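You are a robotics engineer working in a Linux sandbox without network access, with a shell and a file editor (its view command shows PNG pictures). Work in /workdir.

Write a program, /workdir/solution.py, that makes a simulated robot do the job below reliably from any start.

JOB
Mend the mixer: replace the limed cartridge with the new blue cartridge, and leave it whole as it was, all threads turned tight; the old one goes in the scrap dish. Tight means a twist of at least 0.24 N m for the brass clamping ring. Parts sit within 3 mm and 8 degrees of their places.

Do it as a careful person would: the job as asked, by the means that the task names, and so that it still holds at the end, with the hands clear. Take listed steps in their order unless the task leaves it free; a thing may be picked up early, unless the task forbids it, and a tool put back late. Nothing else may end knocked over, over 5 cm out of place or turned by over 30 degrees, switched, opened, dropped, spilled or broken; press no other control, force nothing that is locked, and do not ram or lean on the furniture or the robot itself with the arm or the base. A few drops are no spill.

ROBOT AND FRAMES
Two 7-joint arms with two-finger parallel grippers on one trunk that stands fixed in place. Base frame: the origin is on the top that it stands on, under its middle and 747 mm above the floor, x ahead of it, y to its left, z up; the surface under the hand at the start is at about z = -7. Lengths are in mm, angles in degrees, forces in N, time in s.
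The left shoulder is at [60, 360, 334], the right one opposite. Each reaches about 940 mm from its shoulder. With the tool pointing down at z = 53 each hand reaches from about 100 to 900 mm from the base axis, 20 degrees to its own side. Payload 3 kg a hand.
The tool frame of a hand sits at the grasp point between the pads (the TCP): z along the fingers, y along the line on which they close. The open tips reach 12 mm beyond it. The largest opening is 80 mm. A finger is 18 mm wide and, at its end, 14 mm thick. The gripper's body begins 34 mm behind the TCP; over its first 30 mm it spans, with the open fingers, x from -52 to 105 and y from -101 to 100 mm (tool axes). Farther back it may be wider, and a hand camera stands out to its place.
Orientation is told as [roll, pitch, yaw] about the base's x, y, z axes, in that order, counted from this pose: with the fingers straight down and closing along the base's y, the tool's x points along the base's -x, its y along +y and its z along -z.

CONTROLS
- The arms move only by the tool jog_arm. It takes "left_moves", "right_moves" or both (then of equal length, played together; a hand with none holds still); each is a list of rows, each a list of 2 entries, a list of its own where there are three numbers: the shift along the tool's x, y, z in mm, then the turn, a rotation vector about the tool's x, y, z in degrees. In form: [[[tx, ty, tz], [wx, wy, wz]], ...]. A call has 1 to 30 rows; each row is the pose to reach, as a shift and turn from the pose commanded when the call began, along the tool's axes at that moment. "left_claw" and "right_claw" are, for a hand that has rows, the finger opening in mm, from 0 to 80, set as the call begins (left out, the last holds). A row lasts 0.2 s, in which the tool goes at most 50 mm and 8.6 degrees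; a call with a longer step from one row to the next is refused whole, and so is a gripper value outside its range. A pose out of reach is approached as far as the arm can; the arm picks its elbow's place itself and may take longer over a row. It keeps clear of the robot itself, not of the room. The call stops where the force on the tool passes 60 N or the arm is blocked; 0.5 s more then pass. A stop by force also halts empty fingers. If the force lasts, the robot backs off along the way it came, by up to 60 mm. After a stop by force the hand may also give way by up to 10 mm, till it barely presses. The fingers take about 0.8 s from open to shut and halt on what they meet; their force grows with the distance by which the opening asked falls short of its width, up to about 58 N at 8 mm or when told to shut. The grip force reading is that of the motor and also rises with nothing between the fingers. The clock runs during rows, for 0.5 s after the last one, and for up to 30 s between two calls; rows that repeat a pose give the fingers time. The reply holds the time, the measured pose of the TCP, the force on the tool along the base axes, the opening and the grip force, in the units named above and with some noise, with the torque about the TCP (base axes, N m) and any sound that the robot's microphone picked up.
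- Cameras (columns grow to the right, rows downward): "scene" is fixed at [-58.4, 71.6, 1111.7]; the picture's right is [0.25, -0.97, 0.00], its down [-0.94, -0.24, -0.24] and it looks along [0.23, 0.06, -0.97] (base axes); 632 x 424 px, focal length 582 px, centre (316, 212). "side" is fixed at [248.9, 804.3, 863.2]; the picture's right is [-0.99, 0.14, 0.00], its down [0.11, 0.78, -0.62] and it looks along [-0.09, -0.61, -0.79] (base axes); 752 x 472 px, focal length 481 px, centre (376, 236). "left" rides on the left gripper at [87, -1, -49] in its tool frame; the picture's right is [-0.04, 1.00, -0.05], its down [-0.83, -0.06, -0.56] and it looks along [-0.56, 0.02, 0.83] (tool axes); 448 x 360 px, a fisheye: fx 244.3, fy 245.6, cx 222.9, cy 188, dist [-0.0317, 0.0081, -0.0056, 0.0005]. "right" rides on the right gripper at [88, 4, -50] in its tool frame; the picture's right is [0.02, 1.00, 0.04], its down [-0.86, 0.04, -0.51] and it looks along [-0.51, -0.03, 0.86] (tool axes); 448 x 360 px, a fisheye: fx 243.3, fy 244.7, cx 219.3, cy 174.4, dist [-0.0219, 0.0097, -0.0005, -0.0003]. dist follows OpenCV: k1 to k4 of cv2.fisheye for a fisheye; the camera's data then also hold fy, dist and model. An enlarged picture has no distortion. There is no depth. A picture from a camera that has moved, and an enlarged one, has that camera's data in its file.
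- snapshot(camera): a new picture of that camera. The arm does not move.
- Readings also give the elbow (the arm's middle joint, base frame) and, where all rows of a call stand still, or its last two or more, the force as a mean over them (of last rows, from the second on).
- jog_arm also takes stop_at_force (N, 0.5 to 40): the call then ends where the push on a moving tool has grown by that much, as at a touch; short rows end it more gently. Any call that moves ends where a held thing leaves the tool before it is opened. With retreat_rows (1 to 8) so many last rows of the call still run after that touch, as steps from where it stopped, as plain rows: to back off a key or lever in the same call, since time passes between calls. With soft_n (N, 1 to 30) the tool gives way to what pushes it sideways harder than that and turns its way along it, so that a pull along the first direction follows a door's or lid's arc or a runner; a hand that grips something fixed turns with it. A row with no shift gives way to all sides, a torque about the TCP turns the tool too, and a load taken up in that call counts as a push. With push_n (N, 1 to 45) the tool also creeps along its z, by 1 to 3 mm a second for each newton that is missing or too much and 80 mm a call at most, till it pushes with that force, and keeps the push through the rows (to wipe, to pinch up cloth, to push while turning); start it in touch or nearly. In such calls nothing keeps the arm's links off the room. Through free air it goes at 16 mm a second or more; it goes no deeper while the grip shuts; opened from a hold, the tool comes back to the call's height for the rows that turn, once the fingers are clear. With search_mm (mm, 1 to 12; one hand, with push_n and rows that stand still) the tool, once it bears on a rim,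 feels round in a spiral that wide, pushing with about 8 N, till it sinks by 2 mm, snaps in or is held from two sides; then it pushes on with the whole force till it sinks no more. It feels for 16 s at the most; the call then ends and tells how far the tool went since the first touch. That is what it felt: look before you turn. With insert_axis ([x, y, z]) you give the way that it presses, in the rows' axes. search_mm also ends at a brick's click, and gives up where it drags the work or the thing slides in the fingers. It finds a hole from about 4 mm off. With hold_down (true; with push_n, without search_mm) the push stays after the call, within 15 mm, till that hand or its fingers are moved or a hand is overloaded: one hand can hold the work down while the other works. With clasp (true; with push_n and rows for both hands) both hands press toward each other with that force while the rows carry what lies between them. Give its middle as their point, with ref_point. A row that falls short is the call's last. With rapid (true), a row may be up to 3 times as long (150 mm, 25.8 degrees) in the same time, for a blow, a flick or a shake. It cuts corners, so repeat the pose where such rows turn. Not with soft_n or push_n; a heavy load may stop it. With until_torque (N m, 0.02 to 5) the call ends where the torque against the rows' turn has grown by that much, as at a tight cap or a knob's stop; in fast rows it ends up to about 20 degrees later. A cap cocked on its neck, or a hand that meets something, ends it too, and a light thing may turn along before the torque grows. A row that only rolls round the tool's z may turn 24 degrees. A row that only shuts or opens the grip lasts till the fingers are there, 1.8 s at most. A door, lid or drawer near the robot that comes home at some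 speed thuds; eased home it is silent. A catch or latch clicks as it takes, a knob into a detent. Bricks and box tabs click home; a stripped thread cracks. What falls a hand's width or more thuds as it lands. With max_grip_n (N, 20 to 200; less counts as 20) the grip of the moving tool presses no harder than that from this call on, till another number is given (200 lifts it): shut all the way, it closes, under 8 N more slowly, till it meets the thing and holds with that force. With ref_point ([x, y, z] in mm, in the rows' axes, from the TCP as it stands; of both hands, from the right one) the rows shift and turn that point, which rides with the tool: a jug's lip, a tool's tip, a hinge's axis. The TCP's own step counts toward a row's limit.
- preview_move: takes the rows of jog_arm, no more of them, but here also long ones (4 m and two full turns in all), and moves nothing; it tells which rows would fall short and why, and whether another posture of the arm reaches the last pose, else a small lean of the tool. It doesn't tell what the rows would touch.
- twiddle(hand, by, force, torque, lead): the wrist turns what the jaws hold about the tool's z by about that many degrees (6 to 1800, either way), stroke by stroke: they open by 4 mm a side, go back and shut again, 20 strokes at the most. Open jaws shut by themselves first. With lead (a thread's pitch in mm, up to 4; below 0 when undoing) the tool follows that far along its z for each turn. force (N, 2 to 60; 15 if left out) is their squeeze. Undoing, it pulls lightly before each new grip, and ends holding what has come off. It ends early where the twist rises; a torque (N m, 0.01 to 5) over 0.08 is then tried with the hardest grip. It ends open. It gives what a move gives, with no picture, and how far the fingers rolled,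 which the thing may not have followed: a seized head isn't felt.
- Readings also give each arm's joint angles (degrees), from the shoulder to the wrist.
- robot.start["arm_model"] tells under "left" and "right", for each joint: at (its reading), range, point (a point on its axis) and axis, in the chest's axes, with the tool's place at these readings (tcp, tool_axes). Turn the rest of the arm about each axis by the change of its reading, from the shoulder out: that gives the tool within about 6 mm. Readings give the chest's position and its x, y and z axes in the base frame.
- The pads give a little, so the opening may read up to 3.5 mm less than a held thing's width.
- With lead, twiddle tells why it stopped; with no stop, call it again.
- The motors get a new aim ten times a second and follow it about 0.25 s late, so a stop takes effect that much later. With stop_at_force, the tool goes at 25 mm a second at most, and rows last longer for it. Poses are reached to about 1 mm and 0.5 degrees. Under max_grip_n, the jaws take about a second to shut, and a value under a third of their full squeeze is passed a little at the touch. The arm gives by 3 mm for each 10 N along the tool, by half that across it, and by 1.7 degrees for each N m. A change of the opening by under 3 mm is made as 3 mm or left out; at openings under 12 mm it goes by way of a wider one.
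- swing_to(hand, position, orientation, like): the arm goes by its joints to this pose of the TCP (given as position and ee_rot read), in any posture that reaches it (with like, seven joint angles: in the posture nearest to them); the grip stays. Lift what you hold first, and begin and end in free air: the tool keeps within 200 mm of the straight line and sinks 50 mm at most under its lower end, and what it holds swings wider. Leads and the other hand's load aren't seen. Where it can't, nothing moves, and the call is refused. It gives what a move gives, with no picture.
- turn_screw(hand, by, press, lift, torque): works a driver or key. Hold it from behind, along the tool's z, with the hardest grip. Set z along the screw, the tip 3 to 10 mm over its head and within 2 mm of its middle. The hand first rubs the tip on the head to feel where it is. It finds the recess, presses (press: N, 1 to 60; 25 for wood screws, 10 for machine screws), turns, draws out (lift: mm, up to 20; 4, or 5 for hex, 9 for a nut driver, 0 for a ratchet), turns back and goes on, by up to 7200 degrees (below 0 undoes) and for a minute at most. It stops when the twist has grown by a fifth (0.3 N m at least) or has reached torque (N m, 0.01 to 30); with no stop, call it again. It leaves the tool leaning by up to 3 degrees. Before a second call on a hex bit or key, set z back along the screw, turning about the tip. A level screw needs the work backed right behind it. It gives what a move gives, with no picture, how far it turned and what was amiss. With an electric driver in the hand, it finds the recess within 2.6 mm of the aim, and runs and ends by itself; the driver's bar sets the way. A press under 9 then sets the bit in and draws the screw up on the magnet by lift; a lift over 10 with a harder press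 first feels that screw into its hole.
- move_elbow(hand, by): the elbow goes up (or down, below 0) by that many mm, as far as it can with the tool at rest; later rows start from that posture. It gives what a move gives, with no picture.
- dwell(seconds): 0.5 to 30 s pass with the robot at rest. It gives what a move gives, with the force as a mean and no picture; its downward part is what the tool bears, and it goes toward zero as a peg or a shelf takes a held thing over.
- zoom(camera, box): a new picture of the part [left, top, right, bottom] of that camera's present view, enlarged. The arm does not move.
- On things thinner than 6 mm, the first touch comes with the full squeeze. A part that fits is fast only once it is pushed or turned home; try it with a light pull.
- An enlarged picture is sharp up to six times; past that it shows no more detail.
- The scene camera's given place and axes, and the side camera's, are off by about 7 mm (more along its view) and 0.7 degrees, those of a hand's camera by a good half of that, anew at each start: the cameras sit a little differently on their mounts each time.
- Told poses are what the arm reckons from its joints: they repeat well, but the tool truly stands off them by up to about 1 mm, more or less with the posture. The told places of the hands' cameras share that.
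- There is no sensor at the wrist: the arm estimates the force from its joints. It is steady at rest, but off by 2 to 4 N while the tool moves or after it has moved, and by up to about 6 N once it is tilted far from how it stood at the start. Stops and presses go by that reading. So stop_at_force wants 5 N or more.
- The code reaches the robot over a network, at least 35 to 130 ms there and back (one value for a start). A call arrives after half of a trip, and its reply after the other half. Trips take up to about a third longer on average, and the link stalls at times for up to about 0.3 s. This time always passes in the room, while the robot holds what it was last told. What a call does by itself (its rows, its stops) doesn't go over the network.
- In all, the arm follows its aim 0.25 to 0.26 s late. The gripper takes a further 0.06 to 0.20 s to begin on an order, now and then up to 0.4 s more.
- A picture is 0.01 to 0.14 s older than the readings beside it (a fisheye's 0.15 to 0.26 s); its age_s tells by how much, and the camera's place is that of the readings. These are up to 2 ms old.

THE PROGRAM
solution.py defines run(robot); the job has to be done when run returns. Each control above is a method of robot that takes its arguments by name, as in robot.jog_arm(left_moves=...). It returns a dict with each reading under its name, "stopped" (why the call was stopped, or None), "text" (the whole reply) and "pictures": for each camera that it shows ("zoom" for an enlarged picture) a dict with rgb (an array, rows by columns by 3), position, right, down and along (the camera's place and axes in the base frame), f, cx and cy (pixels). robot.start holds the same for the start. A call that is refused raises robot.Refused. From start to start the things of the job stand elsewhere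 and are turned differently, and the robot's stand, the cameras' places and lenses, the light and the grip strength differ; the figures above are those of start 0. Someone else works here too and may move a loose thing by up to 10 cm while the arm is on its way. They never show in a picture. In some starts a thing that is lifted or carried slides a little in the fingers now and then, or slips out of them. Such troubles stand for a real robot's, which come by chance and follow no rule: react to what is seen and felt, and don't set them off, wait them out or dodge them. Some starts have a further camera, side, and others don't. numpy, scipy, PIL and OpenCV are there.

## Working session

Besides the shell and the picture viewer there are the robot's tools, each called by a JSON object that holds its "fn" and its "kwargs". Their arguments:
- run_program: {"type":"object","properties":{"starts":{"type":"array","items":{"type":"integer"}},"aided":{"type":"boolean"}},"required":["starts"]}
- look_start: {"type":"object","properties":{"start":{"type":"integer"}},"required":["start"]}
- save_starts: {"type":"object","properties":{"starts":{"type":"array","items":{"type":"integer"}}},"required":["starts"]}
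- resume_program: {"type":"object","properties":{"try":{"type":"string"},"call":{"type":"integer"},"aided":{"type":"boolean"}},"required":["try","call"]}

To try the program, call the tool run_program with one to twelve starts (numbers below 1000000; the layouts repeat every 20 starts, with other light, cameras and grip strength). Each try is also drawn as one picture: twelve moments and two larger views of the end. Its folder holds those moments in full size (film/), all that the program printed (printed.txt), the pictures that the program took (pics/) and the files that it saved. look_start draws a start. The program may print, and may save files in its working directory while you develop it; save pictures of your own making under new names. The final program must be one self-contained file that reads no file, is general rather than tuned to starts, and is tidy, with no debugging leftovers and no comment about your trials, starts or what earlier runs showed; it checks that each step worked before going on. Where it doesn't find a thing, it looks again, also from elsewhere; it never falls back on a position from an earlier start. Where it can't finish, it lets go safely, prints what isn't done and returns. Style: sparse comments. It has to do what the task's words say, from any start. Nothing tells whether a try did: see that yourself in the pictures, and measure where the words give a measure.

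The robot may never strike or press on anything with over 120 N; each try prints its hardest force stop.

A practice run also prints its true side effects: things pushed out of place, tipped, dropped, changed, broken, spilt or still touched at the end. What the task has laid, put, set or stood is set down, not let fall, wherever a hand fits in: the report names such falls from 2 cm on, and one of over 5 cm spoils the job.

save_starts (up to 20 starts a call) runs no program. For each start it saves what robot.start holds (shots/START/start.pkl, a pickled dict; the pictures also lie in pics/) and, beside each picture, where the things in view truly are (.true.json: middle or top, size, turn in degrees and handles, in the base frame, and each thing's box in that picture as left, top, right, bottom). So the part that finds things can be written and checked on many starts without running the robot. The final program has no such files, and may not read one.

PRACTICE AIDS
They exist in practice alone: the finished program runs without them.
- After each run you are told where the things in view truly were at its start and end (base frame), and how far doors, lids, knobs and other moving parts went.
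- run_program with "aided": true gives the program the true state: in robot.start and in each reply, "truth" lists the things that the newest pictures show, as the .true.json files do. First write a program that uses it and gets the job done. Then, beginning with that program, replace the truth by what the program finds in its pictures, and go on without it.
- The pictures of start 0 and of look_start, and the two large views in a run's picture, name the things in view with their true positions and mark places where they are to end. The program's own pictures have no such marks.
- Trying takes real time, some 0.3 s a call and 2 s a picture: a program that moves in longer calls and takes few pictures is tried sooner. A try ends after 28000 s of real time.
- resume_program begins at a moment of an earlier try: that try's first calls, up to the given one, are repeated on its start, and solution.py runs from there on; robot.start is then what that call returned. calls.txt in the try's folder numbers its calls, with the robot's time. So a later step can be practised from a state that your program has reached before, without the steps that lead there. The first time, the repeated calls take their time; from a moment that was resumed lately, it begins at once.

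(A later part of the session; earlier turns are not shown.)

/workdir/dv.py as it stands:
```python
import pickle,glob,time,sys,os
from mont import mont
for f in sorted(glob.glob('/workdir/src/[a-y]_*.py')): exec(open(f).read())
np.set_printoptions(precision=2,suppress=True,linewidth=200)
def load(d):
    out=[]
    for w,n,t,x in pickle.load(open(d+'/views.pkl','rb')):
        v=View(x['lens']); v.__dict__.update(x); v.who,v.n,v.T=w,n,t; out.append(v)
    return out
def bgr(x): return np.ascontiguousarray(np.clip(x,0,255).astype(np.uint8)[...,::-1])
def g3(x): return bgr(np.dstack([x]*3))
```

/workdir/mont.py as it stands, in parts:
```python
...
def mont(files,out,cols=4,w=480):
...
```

```bash
cd /workdir; cat src/i_job.py src/z_dev.py; cat e_drop2.py
```

```text
class Job(Hands):
    """The steps of the repair. Each can be begun again after a mishap."""
    HALF_PITCH = 0.85
    TIGHT = 0.24
    TRIES = 6
    scrapped = False

    def work_loose(self):
        """Pulls upward, rocking more and more, till the held part comes."""
        arm, start, (p, R) = self.arm, self.arm.p[2], self.arm.aim
        arm.heard = ''
        for pull, sway in ((4, 0), (6, 0), (6, 1.2), (7, 2.2), (7, 3.2), (9, 3.2), (9, 4.2), (11, 5), (13, 5)):
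            arm.rock(at_height(p, arm.p[2] + pull), R, sway)
            if 'pop' in arm.heard or arm.p[2] - start > 3:
                dbg('  loose', self.held.name, pull, sway, arm.heard)
                return
        arm.follow([(at_height(p, arm.p[2]), R)])
        raise Trouble(f'the {self.held.name} does not come off')

    def ring_pose(self, wrist, lifted):
        """A grip on two flats of the ring, near to that wrist angle."""
        ring, front = self.scene.ring, self.scene.front
        flat = front + 15 + 30 * ((self.arm.mid_yaw(ring.seat) + wrist - front) // 30)
        return ring.seat + max(ring.grip, lifted + TIPS + 4) * UP, down(flat)

    def regrip_ring(self, wrist, lifted, squeeze):
        arm, ring = self.arm, self.scene.ring
        p, R = self.ring_pose(wrist, lifted)
        arm.twist(arm.polar(*arm.aim)[3] - arm.polar(p, R)[3], p[2] - arm.aim[0][2], 23)
        arm.go(p, R, within=0.7)
        ring.foot, ring.axes = ring.seat + lifted * UP, upright(self.scene.front)
        self.close(ring, ring.width, squeeze)

    def unscrew(self):
        """Half turns till a light pull lifts the ring."""
        arm, lead = self.arm, self.HALF_PITCH * self.scene.scale
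        lifted = self.held.foot[2] - self.held.seat[2]
        for strokes in range(13):
            start = arm.p[2]
            arm.shift(3.5 * UP)
            if arm.p[2] - start > 2.3:
                dbg('  undone', strokes)
                return
            arm.shift(-3.5 * UP)
            self.open(12)
            self.regrip_ring(-90, min(lifted + strokes * lead, 7), 25 if 1 < strokes < 9 else 70)
            arm.twist(-180, lead)
        raise Trouble('the ring does not come off')

    def pick_up(self, part, hold):
        scene = self.scene
        self.take(part, hold)
        if scene.on_mixer(part.middle):
            if part is scene.ring:
                self.unscrew()
            else:
                self.work_loose()
        self.lift_clear()

    def make_room(self, part):
        """Moves away a part that stands close by this one, or else the part itself, with either hand."""
        scene = self.scene
        loose = [other for other in (scene.lever, scene.shroud, scene.ring, scene.new) if other is not part and not other.fitted]
        moves = [(self.right, other) for other in loose if cdist(part.surface(), other.surface()).min() < 30]
        for arm, thing in moves + [(self.right, part), (self.left, part)]:
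            if thing is not part:
                self.locate(thing)
            self.change_to(arm)
            goals = self.aside(thing)
            if hold := self.plan(thing, goals, thing.fitted):
                self.pick_up(thing, hold)
                return self.set_down(goals)

    def lift_for(self, part, goals):
        hold = self.plan(part, goals, part.fitted and not part.slender)
        if not hold:
            self.make_room(part)
            raise Trouble(f'the hand cannot get at the {part.name}')
        self.pick_up(part, hold)

    def put_aside(self, part):
        """Brings the part to a free place, and stands it up there if the grip allows."""
        goals = self.aside(part)
        self.lift_for(part, goals)
        if self.can_pass_on(part, self.hold):
            self.turn_over()
        else:
            self.set_down(goals)

    def fetch(self, part, goals):
        """Picks the part up square, so that it can go to one of the goals; by way of a free place if need be."""
        for again in range(5):
            hold = (self.locate(part) or again) and part.tilt < 8 and self.plan(part, goals, True, 70)
            if hold:
                return self.pick_up(part, hold)
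            self.put_aside(part)
        raise Trouble(f'there is no good hold on the {part.name}')

    def take_off(self, part):
        if not part.fitted:
            self.locate(part)
        if part.foot[2] > self.scene.level + 2.5:
            self.put_aside(part)

    def scrap_old(self):
        scene, old = self.scene, self.scene.old
        for _ in range(3):
            if not old.fitted:
                self.locate(old)
                self.locate_dish()
            goals, dish = self.resting(old, scene.dish + 4 * UP), scene.dish
            if scene.in_dish(old) and (self.scrapped or not self.plan(old, goals)):
                return
            self.scrapped = False
            self.lift_for(old, goals)
            self.carry(*self.easiest([(foot + 126 * UP, axes) for foot, axes in goals]))
            self.locate_dish()
            self.set_down([(foot + scene.dish - dish, axes) for foot, axes in goals])
            self.scrapped = True
        raise Trouble('the limed cartridge does not stay in the dish')

    def feel_in(self, part, short, effort):
        """Feels for the way in with a light push: round about, or by turning where the lug bears on the neck."""
        arm, (p, R), push = self.arm, self.arm.aim, 11 * effort if part.slender else 10
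        if part.slender and abs(short - self.scene.LUG_DEPTH * self.scene.scale) < 2:
            arm.follow([(p, turn(15 * effort * np.sin(a) * UP) @ R) for a in np.linspace(0, 2 * np.pi, 30)], push_n=push)
        else:
            arm.wait(2, push_n=push, search_mm=4)

    def put_on(self, part, fronts, proud):
        """Fetches the part and lowers it into place; returns by how much, less than proud, it stands over its seat."""
        arm, scene, force = self.arm, self.scene, 15 if part.slender else 7
        goals = [(part.seat, upright(front)) for front in fronts]
        self.fetch(part, goals)
        axes = self.ring_pose(90, 0)[1] @ self.hold.R.T if part is scene.ring else self.easiest(goals)[1]
        for effort in (1, 2, 3):
            self.carry(self.entry(part), upright(heading(axes[:, 0])), 0.5)
            arm.heard = ''
            short = self.lower(part.seat[2], force)
            dbg('  on', part.name, round(short, 1), arm.heard, self.held_pose()[0] - part.seat)
            if short > proud:
                self.feel_in(part, short, effort)
                short = self.lower(part.seat[2], force)
                dbg('  on2', round(short, 1), arm.heard, self.held_pose()[0] - part.seat)
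            if short < proud or 'snap' in arm.heard:
                return short
            self.lift_clear()
        raise Trouble(f'the {part.name} does not go on')

    def press_home(self, part, fronts, opening):
        """Sets the part on and presses it with the fingertips till it snaps in; the cartridge, till it is down."""
        arm, top = self.arm, part.seat + (part.shape.height + TIPS) * UP

        def home():
            return arm.p[2] < top[2] + 1.5 if part.slender else 'snap' in arm.heard

        self.put_on(part, fronts, 4)
        self.let_go()
        if not home():
            R, inward = down(heading(-arm.R[:, 0])), unit((arm.shoulder - top) * [1, 1, 0])
            arm.go(top + 30 * UP, R, claw=opening)
            arm.go(top + 9 * UP, within=0.7)
            arm.touches(top - 6 * UP, R, 6, 1.5)
            dbg('  touch', arm.heard, arm.force, arm.p - top)
            for _ in range(14):
                if home() or arm.force[2] > 49:
                    break
                arm.shift(2 * (0.17 * inward - UP), 1)
            dbg('  press', arm.heard, arm.force, arm.p - top)
        part.fitted = home()
        arm.shift(70 * UP)
        if not part.fitted:
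            raise Trouble(f'the {part.name} does not go home')
        part.foot = part.seat

    def tighten(self, lead):
        """One stroke of up to half a turn; returns the twist that the ring bore."""
        arm = self.arm
        free = arm.twist(180, -lead, 6, until_torque=2 * self.TIGHT)
        twists = [arm.torque]
        while not free and len(twists) < 7 and twists[-1] < 2.3 * self.TIGHT:
            arm.twist(1.5)
            twists.append(arm.torque)
        self.open(12)
        dbg('  tq', round(90 - arm.polar(*arm.aim)[3]), twists, arm.torque)
        return max(twists) - arm.torque

    def fit_ring(self):
        ring, scale = self.scene.ring, self.scene.scale
        lifted, lead = self.put_on(ring, range(0, 360, 30), 6.4 * scale), self.HALF_PITCH * scale
        ring.foot = ring.seat
        for strokes in range(12):
            if strokes:
                self.regrip_ring(90, max(0, lifted - strokes * lead), 40 if strokes < 9 else 70)
            if self.tighten(lead) > 1.5 * self.TIGHT:
                ring.fitted = strokes > 2
                break
        dbg('  tight', strokes)
        self.arm.shift(55 * UP)
        if not ring.fitted:
            raise Trouble('the ring does not run on its thread')

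    def steps(self):
        return [('find the mixer, the dish and the new cartridge', self.survey),
                ('take off the lever', lambda: self.take_off(self.scene.lever)),
                ('take off the shroud', lambda: self.take_off(self.scene.shroud)),
                ('unscrew the clamping ring', lambda: self.take_off(self.scene.ring)),
                ('put the limed cartridge in the scrap dish', self.scrap_old),
                ('put in the blue cartridge', lambda: self.press_home(self.scene.new, [self.scene.front], 0)),
                ('screw the clamping ring tight', self.fit_ring),
                ('put on the shroud', lambda: self.press_home(self.scene.shroud, range(0, 360, 30), 20 * self.scene.scale)),
                ('put on the lever', lambda: self.press_home(self.scene.lever, [self.scene.front], 0)),
                ('see that the limed cartridge is still in the dish', self.scrap_old)]

    def attempt(self, name, step):
        for _ in range(self.TRIES):
            try:
                step()
                return True
            except (Trouble, self.robot.Refused) as trouble:
                dbg('!', f'{name}: {trouble}'[:150])
            with suppress(Trouble, self.robot.Refused):
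                self.recover()
        return False


def run(robot):
    job = Job(robot)
    steps = job.steps()
    while steps and job.attempt(*steps[0]):
        steps.pop(0)
    with suppress(Trouble, robot.Refused):
        job.park(job.right)
    dbg('TROUBLE Not done: ' + '; '.join(name for name, _ in steps[:1]) if steps else 'DONE')


# ---------------------------------------------------------------- DEV ONLY
import pickle, sys, traceback, time
np.set_printoptions(precision=1, suppress=True, linewidth=220)
DEV = dict(views=[], truth={}, log=[], n=0, t=0)
def _who():
    f = sys._getframe(2); out = []
    while f and len(out) < 4:
        if f.f_code.co_qualname.startswith(('Job.', 'Bench.', 'Hands.', 'Eyes.', 'dev_')): out.append(f.f_code.co_name)
        f = f.f_back
    return '<'.join(out)
class Spy:
    def __init__(s, robot):
        s._r = robot; s.start = robot.start; s.Refused = robot.Refused; s._note(robot.start)
    def _note(s, r):
        ch = []
        for t in r.get('truth', []):
            t = {k: v for k, v in t.items() if k not in ('box', 'boxes')}
            if DEV['truth'].get(t['name']) != t:
                ch.append('%s %s y%s t%s z%s' % (t['name'], t.get('centre', t.get('top')), t.get('yaw'), t.get('tilt'), t.get('foot_top_z')))
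            DEV['truth'][t['name']] = t
        return ch
    def __getattr__(s, name):
        def call(**kw):
            who = _who(); DEV['n'] += 1
            try: r = getattr(s._r, name)(**kw)
            except s.Refused as e:
                DEV['log'].append(f"{DEV['n']} {who} {name} REFUSED {e}"); raise
            ch = s._note(r); line = f"{DEV['n']} {who} {name}"
            hands = [h for h in ('left', 'right') if h + '_moves' in kw or kw.get('hand') == h]
            if name == 'preview_move': line += ' ' + hands[0] + ' ' + r['text'][:150].replace('\n', ' ')
            else:
                for h in hands:
                    DEV['t'] = r['time_s']
                    o = {k: (round(v, 1) if isinstance(v, float) else v) for k, v in kw.items() if 'moves' not in k}
                    line += f" {h[0]} t{r['time_s']} {o or ''} p{r[h+'_position']} {r[h+'_ee_rot']} F{r[h+'_force']} Tz{r[h+'_wrist_torque'][2]} w{r[h+'_grip_width']}/{r[h+'_grip_force']} q{np.round(r[h+'_joint angles']).astype(int).tolist()} {(r['stopped'] or '')[:100]} {r.get('heard','')}"
            DEV['log'].append(line)
            for c in ch: DEV['log'].append('        T ' + c)
            return r
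        return call
_view_init = View.__init__
def _vi(self, picture):
    _view_init(self, picture)
    if sys._getframe(1).f_code.co_name not in ('look', '__init__'):
        DEV['views'].append((_who(), DEV['n'], dict(DEV['truth']), self.__dict__))
View.__init__ = _vi
def dbg(*a):
    (print(*a) if str(a[0]).startswith(('DONE','TROUBLE','Trace','!')) and 'dropped:' not in str(a) and not (a[0]=='!' and 'NAMES' in globals()) else 0); DEV['log'].append('#### ' + ' '.join(map(str, a)))
_run = globals().get('dev_run', globals().get('run'))
def run(robot):
    try: _run(Spy(robot))
    except Exception: dbg(traceback.format_exc()[-1500:])
    open('log.txt', 'w').write('\n'.join(DEV['log']) + '\n')
    pickle.dump([(w, n, t, {k: d[k] for k in ('lens', 'eye', 'axes', 'tool', 'opening')}) for w, n, t, d in DEV['views']], open('views.pkl', 'wb'))
    print('calls', DEV['n'], 'time', DEV['t'])

def dev_run(robot):
    seed=int(abs(robot.start['right_position'][0]*977+robot.start['pictures']['scene']['position'][2]*131))
    rng=np.random.default_rng(seed+SALT)
    todo=set(); old=Eyes.travel
    def travel(self,p,R,claw=None,within=3.0):
        arm=self.arm
        if self.held and self.held.name in todo and length((p-arm.p)[:2])>60:
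            todo.clear()
            def follow(poses,claw=None,**o):
                del arm.follow
                k=rng.integers(0,len(poses)-2); w=arm.width
                if k: arm.follow(poses[:k])
                arm.follow(poses[k:k+3],w+4); arm.wait(4,0)
                dbg('. DROP',self.held.name,arm.p)
                arm.stopped='dropped: the held thing left the tool'
                return False
            arm.follow=follow
        old(self,p,R,claw,within)
    Eyes.travel=travel
    Job.TRIES=3; j=Job(robot); j.survey(); s=j.scene; res=[]
    def prove(part):
        j.fetch(part,[(part.seat,upright(f)) for f in ([s.front] if part in (s.lever,s.new) else range(0,360,30))])
    def cycle(part,n):
        for i in range(n):
            if not j.attempt('get',lambda:prove(part)): res.append(part.name[:5]+' FAIL'); dbg('. FAIL',part.name); return
            res.append(part.name[:2]); dbg('. OK',part.name)
            if i==n-1: j.recover(); return
            todo.add(part.name)
            try: j.carry(j.entry(part),j.easiest([(part.seat,upright(f)) for f in range(0,360,30)])[1])
            except Trouble: pass
            j.recover()
    for part in (s.lever,s.shroud,s.ring):
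        if part.name in NAMES: todo.add(part.name)
        if not j.attempt('off',lambda:j.take_off(part)):
            res.append(part.name+' OFF-FAIL'); dbg('. FAIL',part.name)
            if s.on_mixer(part.middle): break
        elif part.name in NAMES: cycle(part,COUNT)
    else:
        if 'old' in NAMES: todo.add(s.old.name)
        ok=j.attempt('scrap',j.scrap_old); res.append('old' if ok else 'old FAIL'); dbg('. OK' if ok else '. FAIL','old')
        if 'new' in NAMES: cycle(s.new,COUNT+1)
    print(' '.join(res))
```

```bash
cd /workdir; cat ev.py | head -40; grep -c turn_over runs/060_*/log.txt; for s in 78 79 80; do echo == $s; python3 ev.py 060_start$s | cut -c1-220; done
```

```text
import sys,re
# ev.py RUN [part-prefix] [n]: events of the drop cycles that failed (or of the named part)
d=sys.argv[1]; who=sys.argv[2] if len(sys.argv)>2 else ''; n=int(sys.argv[3]) if len(sys.argv)>3 else 8
T={}; out=[]; pv=0; print('==',d); call=0
for i,l in enumerate(open('runs/%s/log.txt'%d),1):
    l=l.rstrip()
    m=re.match(r'\s+T (.*?) (\[.*?\]) y(\S+) t(\S+)',l)
    if m: T[m[1]]='%s y%s t%s'%(m[2].replace('.0','').replace(', ',' '),m[3].replace('.0',''),m[4])
    if 'fall short' in l: pv+=1
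    if re.match(r'\d',l): call=l.split()[0]
    if l.startswith('####') and not re.match(r'#### +(cap|hold|tq|still|dish|lug|touch|press|undone|loose|set -?[0-2]\.)',l):
        s=re.sub(r' +',' ',l[5:]).replace(' cartridge','').replace('the ','').replace('[ ','[').replace(' ]',']').replace('-0. ','0 ').replace('. ',' ').replace('.]',']').strip()
        if 'was dropped' in s: continue
        if s.startswith('!') and ':' in s: s='!'+s.split(':',1)[1]
        if s.startswith('locate'):
            s=re.sub(r'\[[^\[]*\] (\S+)$',r'\1',s)+' T '+' '.join(v for k,v in T.items() if s.split()[1] in k)
        s=re.sub(r'(\d\d)\.\d',r'\1',s)
        if s.startswith('DROP') and not any('DROP' in o or '!' in o for o in out): out=[]
        out.append('%d/%s %s'%(i,call,s[:135])+(' (%d sh)'%pv if pv>5 else '')); pv=0
        if s.startswith(('OK','FAIL','DONE','TROUBLE')):
            if (who and any(who in o for o in out)) or (not who and s.startswith(('FAIL','TROUBLE'))): print('\n'.join(out[:n])); print('   ...',len(out),out[-1])
            out=[]
runs/060_start78/log.txt:26
runs/060_start79/log.txt:41
runs/060_start80/log.txt:24
runs/060_start81/log.txt:26
runs/060_start82/log.txt:0
runs/060_start83/log.txt:0
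runs/060_start84/log.txt:61
runs/060_start85/log.txt:0
== 78
== 060_start78
507/374 DROP limed [232 -18 197]
555/420 locate limed [160 109 10] [-0.9 -0.5 -0] 0.52 T [126 92 9] y-60 t90 (23 sh)
567/430 ! hand cannot get at limed
588/450 locate limed [160 109 10] [-0.9 -0.5 -0] 0.55 T [126 92 9] y-60 t90
595/455 ! right hand cannot get to [400 -450 590]
600/459 FAIL old
   ... 6 600/459 FAIL old
== 79
== 060_start79
785/573 DROP blue [309 47 266]
807/594 locate blue [357 -5.7 61] [-0.5 -0.4 -0.8] 0.26 T [356 -6 59] y-153 t0
823/609 locate blue [352 -3.5 69] [0.2 -0.2 -1] 0.28 T [356 -6 59] y-153 t0
836/621 locate blue [288 54 -6.5] [0 0 1] 0.0 T [356 -6 59] y-153 t0
851/635 locate blue [465 89 -6.6] [0 0 1] 0.17 T [356 -6 59] y-153 t0
866/649 locate blue [279 69 -6.8] [0 0 1] 0.0 T [356 -6 59] y-153 t0
880/662 locate blue [282 -108 -6.9] [0 0 1] 0.21 T [356 -6 59] y-153 t0
893/674 locate blue [309 47 130] [0 0 1] 0.0 T [356 -6 59] y-153 t0
   ... 45 1410/1154 FAIL blue
== 80
== 060_start80
541/388 DROP limed [118 -35 200]
560/405 locate limed [198 93 -7.4] [0 0 1] 0.0 T [57 11 5] y-5 t90
611/455 locate limed [61 52 3.8] [-0.1 -1 0] 0.34 T [57 11 5] y-5 t90 (37 sh)
625/468 locate limed [394 -9.5 57] [-0.2 0.5 -0.8] 0.3 T [57 11 5] y-5 t90
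639/481 locate limed [165 102 68] [-0.2 -0.5 -0.8] 0.26 T [57 11 5] y-5 t90
652/493 locate limed [296 -53 -8.2] [0 0 1] 0.22 T [57 11 5] y-5 t90
665/505 locate limed [199 77 133] [0 0 1] 0.0 T [57 11 5] y-5 t90
675/514 locate limed [166 65 69] [-0.8 0.3 -0.6] 0.32 T [57 11 5] y-5 t90
   ... 27 953/773 FAIL old
```

```bash
cd /workdir; for s in 82 84; do echo == $s; python3 ev.py 060_start$s | cut -c1-220; done; cat sc.py t35.py
```

```text
== 82
== 060_start82
65/53 DROP lever [351 88 197]
85/70 locate lever [351 -242 16] [0 0 -1] 0.45 T [372 -270 4] y-145 t180
89/73 plan lever 363 slants [1, 0] tilt 180 [360 70 16] [0 0 0]
97/78 ! fingers have missed lever
112/91 locate lever [351 -240 16] [0 0 -1] 0.4 T [368 -271 4] y-153 t180
117/95 plan lever 362 slants [2, 0] tilt 180 [360 70 16] [0 0 0]
125/100 ! fingers have missed lever
130/103 FAIL lever
   ... 8 130/103 FAIL lever
== 84
== 060_start84
238/167 DROP shroud [345 129 202]
258/185 locate shroud [344 89 13] [-0.4 0.6 0.7] 0.6 T [341 96 21] y-112 t43
261/187 plan shroud 132 slants [18, 25] tilt 0 [380 -20 16] [0 0 20]
265/189 ! right hand cannot get to [318 133 68]
281/203 locate shroud [344 89 13] [-0.4 0.6 0.7] 0.57 T [341 96 21] y-112 t43
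284/205 plan shroud 132 slants [18, 25] tilt 0 [380 -20 16] [0 0 20]
288/207 ! right hand cannot get to [319 133 68]
293/210 FAIL shroud
   ... 8 293/210 FAIL shroud
544/387 DROP limed [301 121 200]
565/406 locate limed [237 130 9] [1 -0.2 -0] 0.33 T [244 131 11] y77 t90
578/418 locate limed [296 299 -3.6] [0 0 1] 0.19 T [244 131 11] y77 t90
595/434 locate limed [303 254 55] [0 0.6 -0.8] 0.21 T [244 131 11] y77 t90 (7 sh)
609/447 locate limed [321 106 2] [-0.4 -0.4 0.8] 0.29 T [244 131 11] y77 t90
620/457 locate limed [527 93 -3.4] [0 0 1] 0.18 T [244 131 11] y77 t90
630/466 locate limed [415 77 18] [-1 -0.3 0] 0.25 T [244 131 11] y77 t90
642/477 locate limed [304 216 129] [0 0 1] 0.0 T [244 131 11] y77 t90
   ... 24 820/628 FAIL old
from dv import *
class A(Arm):
    def __init__(s,side):
        s.side=side; s.shoulder=np.array([60.,360*side,0]); s.aim=(np.array([300.,0,300]),down(0))
def rebuild(d,call=10**9):
    V=load('runs/'+d); L=open('runs/'+d+'/log.txt').read()
    import re
    c=[float(x) for x in re.search(r'#### cap \[(.*)\] (\S+) (\S+)',L).expand(r'\1 \2 \3').split()]
    ov=[v for v in V if v.who.startswith('overviews')][:3]; fixed=[v for v in V if v.who.startswith('scene_view')][0]
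    arm=A(-1); sc=Scene(np.array(c[:3]),c[3],c[4],(arm,A(1)))
    T0=V[8].T; T=[v for v in V if v.n<=call][-1].T
    sc.bench=Bench(ov+[fixed],sc.level); D=T['scrap dish']; sc.rim=at_height(D['top'],sc.level+18)+np.array([[62,47,0],[-62,47,0],[-62,-47,0],[62,-47,0]])@upright(D['yaw']).T
    for place, radius in ((sc.base, 115), (sc.dish, 88), (np.array(T0['blue cartridge']['centre']), 45)): sc.bench.forget(place, radius)
    for p,n in zip(sc.parts,('mixer lever','chrome shroud','brass clamping ring','limed cartridge','blue cartridge')):
        if n in T and T[n]['centre'][2]<70:
            p.foot=at_height(T[n]['centre'],sc.level); p.axes=upright(T[n]['yaw']-90); p.fitted=False
            if p is sc.lever: p.foot=p.foot-33*sc.scale*p.axes[:,0]
    h=Job.__new__(Job); h.arm,h.scene,h.failed_grips=arm,sc,[]
    return h,sc,arm,V
from sc import *
def why(h,part,only=lambda hold:True):
    sc,arm=h.scene,h.arm; obs=sc.obstacles(part)
    for cost,hold in h.holds(part,False):
        if not only(hold): continue
        p,R=tool_pose(hold,part.foot,part.axes); near=obs[length(obs-p)<330]
        c=[sc.clearance(arm,p,R,hold.width+14,o[None]) for o in near]; k=np.argmin(c)
        print(round(hold.width),R[:,2].round(1),R[:,0].round(1),'clear %.0f'%c[k],near[k].round(),((near[k]-p)@R).round(),'head %.0f'%(hand_height(p,R)-sc.level))
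if __name__=='__main__':
    h,sc,arm,V=rebuild('059_start74',412); part=sc.old; ax=unit(np.array([.88,.27,.37])); part.foot=np.array([165,88,5.5]); part.axes=turn(swing(UP,ax))@upright(heading(ax))
    why(h,part,lambda hold:hold.width>40)
```

```bash
cd /workdir; cat lg.sh; sh lg.sh 060_start78 560 600 250; echo; sh lg.sh 060_start82 85 100 250; echo; sh lg.sh 060_start84 256 268 250
```

```text
# lg.sh rundir from to : log lines, shortened
sed -n "$2,$3p" runs/$1/log.txt | sed 's/ q\[[^]]*\] / /; s/jog_arm r//; s/<attempt[a-z_<]*//; s/<<lambda>//; s/stopped in row [0-9]* (right hand)/STOP/' | cut -c1-${4:-190}
#### dish [ 207.8 -133.2   15.5] [ 0.1  0.7 18. ]
425 plan<lift_for<scrap_old  t682.7  p[239.4, -120.3, 430.0] [0.1, 22.3, 20.1] F[-0.4, 1.7, 0.7] Tz-0.02 w79.9/0.1  
426 plan<lift_for<scrap_old swing_to r t684.7 {'hand': 'right', 'position': [380, -100, 380], 'orientation': [0, 0, 84], 'like': [39, -25, 0, 137, 0, 70, -45]} p[380.7, -99.9, 380.1] [-0.2, 0.1, 84.4] F[-2.4, 0.9, 0.2] Tz-0.07 w79.9/0.1  
427 in_reach<plan<make_room<lift_for preview_move right right hand would fall short: row 5, 6, 7, 8, 9 (row 5: the arm would meet the other arm; short by 32.0 mm and 5.0 degrees; no clear posture reaches th
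428 park<change_to<make_room<lift_for  t688.5  p[397.4, -450.6, 589.6] [0.1, 0.4, -0.3] F[-0.9, 1.2, 2.5] Tz-0.02 w79.9/0.0  
429 in_reach<plan<make_room<lift_for preview_move left left hand would fall short: row 7, 8, 9, 10, 11, 12 (row 7: joint 2, 4 at its end (1 is at the shoulder); short by 19.0 mm and 2.0 degrees; another po
430 in_reach<plan<make_room<lift_for preview_move left left hand would fall short: row 8, 9, 10, 11, 12, 13, 14 (row 8: joint 2, 4 at its end (1 is at the shoulder); short by 17.0 mm and 7.0 degrees; no cl
#### ! scrap: the hand cannot get at the limed cartridge
431 park<recover  t689.6  p[397.7, -450.3, 588.8] [0.2, 0.4, -0.4] F[-0.4, 0.2, 0.7] Tz-0.03 w79.9/0.2  
432 open<recover jog_arm l t690.6 {'left_claw': 75.9} p[398.7, 450.3, 590.4] [0.0, -0.1, -0.3] F[-2.1, 0.7, -2.3] Tz0.05 w75.9/0.0  
433 recover jog_arm l t691.4  p[398.7, 450.3, 590.4] [0.0, -0.1, -0.3] F[-2.0, 0.7, -2.1] Tz0.04 w75.9/0.1  
434 park<change_to<recover jog_arm l t692.1  p[398.7, 450.3, 590.4] [0.0, -0.1, -0.3] F[-2.1, 0.6, -2.3] Tz0.04 w75.9/0.0  
435 look_round<locate<scrap_old preview_move right every row is in reach
436 travel<travel<look_round<locate  t699.0 {'right_claw': 80.0} p[157.9, 170.8, 329.8] [0.1, 9.8, 169.5] F[-0.6, 1.0, 0.5] Tz0.02 w79.9/0.1  
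437 travel<travel<look_round<locate  t700.0 {'right_claw': 80.0} p[157.6, 171.3, 266.5] [0.0, 9.8, 169.5] F[-1.2, 0.4, 0.3] Tz0.02 w79.9/0.1  
438 travel<travel<look_round<locate  t700.8 {'right_claw': 80.0} p[157.7, 171.1, 266.6] [0.0, 9.8, 169.5] F[-1.0, 0.6, 0.4] Tz0.03 w79.9/0.0  
439 look_round<locate<scrap_old preview_move right right hand would fall short: row 9, 10, 11, 12 (row 9: the arm would meet the other arm; short by 10.0 mm and 11.0 degrees; another posture of the arm
440 look_round<locate<scrap_old preview_move right right hand would fall short: row 9, 10, 11, 12, 13 (row 9: the arm would meet the other arm; short by 11.0 mm and 17.0 degrees; another posture of the
441 look_round<locate<scrap_old preview_move right right hand would fall short: row 1, 2, 3, 4, 5, 6, 7, 8 (row 1: the arm would meet the other arm; short by 32.0 mm and 6.0 degrees; no clear posture r
442 look_round<locate<scrap_old preview_move right every row is in reach
443 travel<travel<look_round<locate  t704.0 {'right_claw': 80.0} p[191.8, 144.0, 142.7] [-0.1, 9.9, 140.1] F[-1.0, 1.8, 0.0] Tz0.18 w79.9/0.0  
444 look_round<locate<scrap_old zoom
445 look_round<locate<scrap_old preview_move right every row is in reach
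446 travel<travel<look_round<locate  t708.1 {'right_claw': 80.0} p[63.8, 141.8, 143.1] [0.0, 9.8, 40.0] F[0.3, 1.5, 1.4] Tz0.01 w79.9/0.1  
447 look_round<locate<scrap_old zoom
448 look_round<locate<scrap_old preview_move right every row is in reach
449 travel<travel<look_round<locate  t714.3 {'right_claw': 80.0} p[112.8, 173.4, 142.3] [-0.2, 10.0, -160.0] F[-1.1, -0.6, -0.1] Tz-0.04 w79.9/0.1  
450 look_round<locate<scrap_old zoom
#### locate limed cartridge [160.2 109.7  10.3] [-0.9 -0.5 -0. ] [-0.3  0.1 -0.4] 0.55
451 locate_dish<scrap_old snapshot
#### dish [ 193.9 -114.8   15.5] [-13.9  18.3  18. ]
452 in_reach<plan<make_room<lift_for preview_move right right hand would fall short: row 1, 2, 3, 4, 5, 6, 7, 8, 9, 10, 11, 12 (row 1: the arm would meet the other arm; short by 25.0 mm and 0.0 degrees; no 
453 park<change_to<make_room<lift_for  t725.6  p[112.8, 172.9, 156.1] [-0.3, 10.0, -160.0] F[0.8, -0.8, -1.0] Tz0.03 w79.9/0.1  
454 park<change_to<make_room<lift_for  t726.4  p[113.1, 174.3, 156.2] [-0.2, 10.0, -160.0] F[-0.2, 0.3, 0.7] Tz-0.03 w79.9/0.0  
455 park<change_to<make_room<lift_for  t732.6  p[396.9, -450.8, 591.4] [0.0, 0.0, -0.2] F[-1.3, 1.4, 1.0] Tz0.04 w79.9/0.1  
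#### ! scrap: the right hand cannot get to [ 400. -450.  590.]
456 park<recover  t733.6  p[400.4, -450.0, 590.5] [0.0, 0.0, -0.1] F[0.8, 2.3, -0.6] Tz-0.02 w79.9/0.0  
457 open<recover jog_arm l t734.5 {'left_claw': 80.0} p[398.7, 450.3, 590.4] [0.0, -0.1, -0.3] F[-2.6, 0.8, -1.9] Tz0.05 w79.9/0.0  
458 recover jog_arm l t735.4  p[398.7, 450.3, 590.4] [0.0, -0.1, -0.3] F[-2.6, 0.8, -1.7] Tz0.05 w79.9/0.0  
459 park<change_to<recover jog_arm l t736.1  p[398.7, 450.3, 590.4] [0.0, -0.1, -0.3] F[-2.8, 0.7, -1.8] Tz0.04 w79.9/0.2  
#### . FAIL old

#### locate lever [ 351.4 -242.3   16.4] [ 0. -0. -1.] [   0.7 -330.7 -164.7] 0.45
71 in_reach<plan<lift_for<put_aside preview_move right right hand would fall short: row 10, 11, 12 (row 10: the arm would meet the robot's body; short by 11.0 mm and 105.0 degrees; another posture of the a
72 in_reach<plan<lift_for<put_aside preview_move right every row is in reach
73 in_reach<plan<lift_for<put_aside preview_move right every row is in reach
#### plan lever 363 slants [1, 0] tilt 180 [360.  70.  16.] [-0. -0.  0.]
74 travel<travel<take<pick_up  t120.5 {'right_claw': 54.5} p[351.1, -241.9, 70.3] [-1.2, -0.5, 49.8] F[-0.1, 0.6, -0.1] Tz0.11 w54.1/0.1  
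75 take<pick_up<lift_for<put_aside zoom
####   still lever [ 0.4  0.3 -0.1] 0.49
76 take<pick_up<lift_for<put_aside  t124.0 {'stop_at_force': 12} p[351.0, -241.7, 19.2] [-1.2, -0.5, 49.9] F[1.1, 0.7, 1.4] Tz0.02 w54.1/0.0  
77 take<pick_up<lift_for<put_aside  t125.0  p[351.0, -241.7, 15.9] [-1.2, -0.5, 49.9] F[-0.1, 0.8, 0.7] Tz0.07 w54.1/0.1  
78 close<take<pick_up<lift_for  t126.9 {'max_grip_n': 70, 'right_claw': 0.0} p[351.0, -241.4, 16.0] [-1.2, -0.2, 49.9] F[0.8, 0.6, 0.6] Tz0.05 w37.3/33.9  
        T mixer lever [368.0, -271.0, 5.0] y-153.0 t179 z[-10.0, 19.0]
#### ! off: the fingers have missed the lever
79 park<recover jog_arm l t127.8  p[399.6, 449.6, 589.9] [0.0, 0.0, 0.0] F[-1.1, 1.9, 0.0] Tz-0.06 w80.0/0.1  
80 open<recover  t128.8 {'right_claw': 43.3} p[350.9, -241.4, 16.0] [-1.2, -0.2, 49.9] F[0.7, 0.5, 0.3] Tz0.06 w43.2/0.0  
        T mixer lever [368.0, -271.0, 4.0] y-153.0 t180 z[-10.0, 17.0]

184 travel<travel<look_round<locate  t285.3 {'right_claw': 80.0} p[297.8, 196.3, 155.7] [0.1, 9.9, 10.0] F[-1.5, -1.6, -1.3] Tz0.14 w80.1/0.0  
185 look_round<locate<take_off zoom
#### locate shroud [344.9  89.8  13.1] [-0.4  0.6  0.7] [  -1.2  -39.7 -171.9] 0.6
186 in_reach<plan<lift_for<put_aside preview_move right every row is in reach
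187 in_reach<plan<lift_for<put_aside preview_move right every row is in reach
#### plan shroud 132 slants [18, 25] tilt 0 [380. -20.  16.] [ 0.  0. 20.]
188 travel<travel<take<pick_up  t307.3 {'right_claw': 62.6} p[318.0, 133.1, 73.7] [-1.0, 15.9, 122.1] F[-3.6, -11.0, 16.2] Tz0.51 w63.0/0.0  
        T brass clamping ring [304.0, 216.0, 112.0] y12.0 t0 z[106.0, 119.0]
189 travel<travel<take<pick_up  t308.3 {'right_claw': 62.6} p[318.2, 133.2, 73.9] [-1.1, 16.2, 121.9] F[-7.9, -18.3, 28.5] Tz0.98 w63.0/0.0  
#### ! off: the right hand cannot get to [318. 133.  68.]
190 park<recover jog_arm l t309.1  p[401.9, 450.5, 589.8] [0.1, 0.0, -0.2] F[-0.9, -0.9, -0.8] Tz-0.12 w59.4/0.0  
191 open<recover  t310.0 {'right_claw': 69.0} p[318.1, 133.4, 73.6] [-1.1, 15.9, 121.9] F[-6.8, -16.0, 27.0] Tz0.99 w69.0/0.0  
192 recover  t312.4  p[317.4, 144.7, 227.6] [0.8, 19.7, 121.0] F[-0.6, -1.7, -2.5] Tz-0.07 w69.0/0.0  
```

```bash
cd /workdir; cat dv.py mont.py; sh lg.sh 060_start84 540 566 200
```

```text
import pickle,glob,time,sys,os
from mont import mont
for f in sorted(glob.glob('/workdir/src/[a-y]_*.py')): exec(open(f).read())
np.set_printoptions(precision=2,suppress=True,linewidth=200)
def load(d):
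    out=[]
    for w,n,t,x in pickle.load(open(d+'/views.pkl','rb')):
        v=View(x['lens']); v.__dict__.update(x); v.who,v.n,v.T=w,n,t; out.append(v)
    return out
def bgr(x): return np.ascontiguousarray(np.clip(x,0,255).astype(np.uint8)[...,::-1])
def g3(x): return bgr(np.dstack([x]*3))
import sys,cv2,numpy as np
def mont(files,out,cols=4,w=480):
    ims=[]
    for f in files:
        im=cv2.imread(f) if isinstance(f,str) else f
        h=int(im.shape[0]*w/im.shape[1]); ims.append(cv2.resize(im,(w,h),interpolation=cv2.INTER_AREA if w<im.shape[1] else cv2.INTER_CUBIC))
    H=max(i.shape[0] for i in ims)
    rows=(len(ims)+cols-1)//cols
    M=np.zeros((rows*H,cols*w,3),np.uint8)
    for k,i in enumerate(ims):
        M[k//cols*H:k//cols*H+i.shape[0],k%cols*w:(k%cols+1)*w]=i
        if isinstance(files[k],str): cv2.putText(M,files[k][-32:],(k%cols*w+3,k//cols*H+14),0,0.45,(0,255,255),1)
    cv2.imwrite(out,M)
if __name__=='__main__':
    mont(sys.argv[4:],sys.argv[1],int(sys.argv[2]),int(sys.argv[3]))
        T limed cartridge [242.0, 121.0, 11.0] y78.0 t90 z[-6.0, 27.0]
387 follow<travel<travel<carry  t634.9 {'right_claw': 0.0} p[301.4, 121.6, 200.8] [0.3, -0.3, 16.9] F[-1.2, -0.9, -1.3] Tz0.08 w0.0/40.2  
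        T chrome shroud [304.0, 94.0, 8.0] y132.0 t180 z[-4.0, 20.0]
        T limed cartridge [244.0, 131.0, 11.0] y77.0 t90 z[-8.0, 29.0]
#### . DROP limed cartridge [301.4 121.6 200.8]
#### ! scrap: the right hand was dropped: the held thing left the tool
388 park<recover jog_arm l t635.7  p[400.2, 450.5, 589.8] [-0.3, 0.1, 0.2] F[-0.6, 1.0, -1.8] Tz-0.28 w61.8/0.2  
389 recover  t636.8  p[301.9, 121.3, 260.5] [0.3, -0.3, 16.9] F[0.5, -1.7, -2.1] Tz0.18 w0.0/40.1  
390 overviews<likely_places<locate<scrap_old  t639.8 {'right_claw': 80.0} p[239.8, -121.8, 428.9] [0.5, 22.0, 20.0] F[0.0, -0.3, -0.7] Tz0.03 w79.8/0.1  
391 overviews<likely_places<locate<scrap_old snapshot
392 overviews<likely_places<locate<scrap_old  t642.0 {'right_claw': 80.0} p[400.1, -41.8, 418.8] [0.2, 22.2, 10.2] F[-1.5, -2.0, -1.2] Tz0.03 w79.8/0.1  
393 overviews<likely_places<locate<scrap_old snapshot
394 overviews<likely_places<locate<scrap_old  t644.7 {'right_claw': 80.0} p[299.4, 168.0, 419.1] [0.1, 21.9, 54.9] F[0.3, -1.4, -0.9] Tz0.22 w79.8/0.0  
395 overviews<likely_places<locate<scrap_old snapshot
396 look_round<locate<scrap_old preview_move right every row is in reach
397 travel<travel<look_round<locate  t649.1 {'right_claw': 80.0} p[257.4, 79.4, 169.1] [0.0, -0.1, 59.8] F[-1.0, -1.1, -1.1] Tz0.04 w79.8/0.0  
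398 look_round<locate<scrap_old zoom
399 look_round<locate<scrap_old preview_move right every row is in reach
400 travel<travel<look_round<locate  t655.8 {'right_claw': 80.0} p[319.3, 124.8, 169.6] [-0.1, 0.0, -150.1] F[-0.5, -1.4, 1.0] Tz0.06 w79.8/0.1  
401 look_round<locate<scrap_old zoom
402 look_round<locate<scrap_old preview_move right right hand would fall short: row 13, 14 (row 13: joint 2, 7 at its end (1 is at the shoulder); short by 1.0 mm and 57.0 degrees; another posture of t
403 look_round<locate<scrap_old preview_move right right hand would fall short: row 10, 11 (row 10: joint 7 at its end (1 is at the shoulder); short by 2.0 mm and 49.0 degrees; another posture of the 
404 look_round<locate<scrap_old preview_move right every row is in reach
405 travel<travel<look_round<locate  t663.0 {'right_claw': 80.0} p[211.1, 164.9, 154.5] [0.3, 9.8, 39.9] F[-0.2, -1.4, 0.5] Tz0.14 w79.8/0.1  
406 look_round<locate<scrap_old zoom
#### locate limed cartridge [237.6 130.7   9. ] [ 1.  -0.2 -0. ] [ -63.8    9.  -131.5] 0.33
407 look_round<locate<scrap_old preview_move right every row is in reach
```

```bash
cd /workdir; cat > t36.py <<'E'
from dv import *
V=load('runs/'+sys.argv[1]); ns=[int(a) for a in sys.argv[2:]]
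mont([bgr(v.rgb) for v in V if v.n in ns],'/tmp/m.png',3,480)
E
python3 t36.py 060_start84 391 393 395 398 401 406
```

```text
(no output)
```

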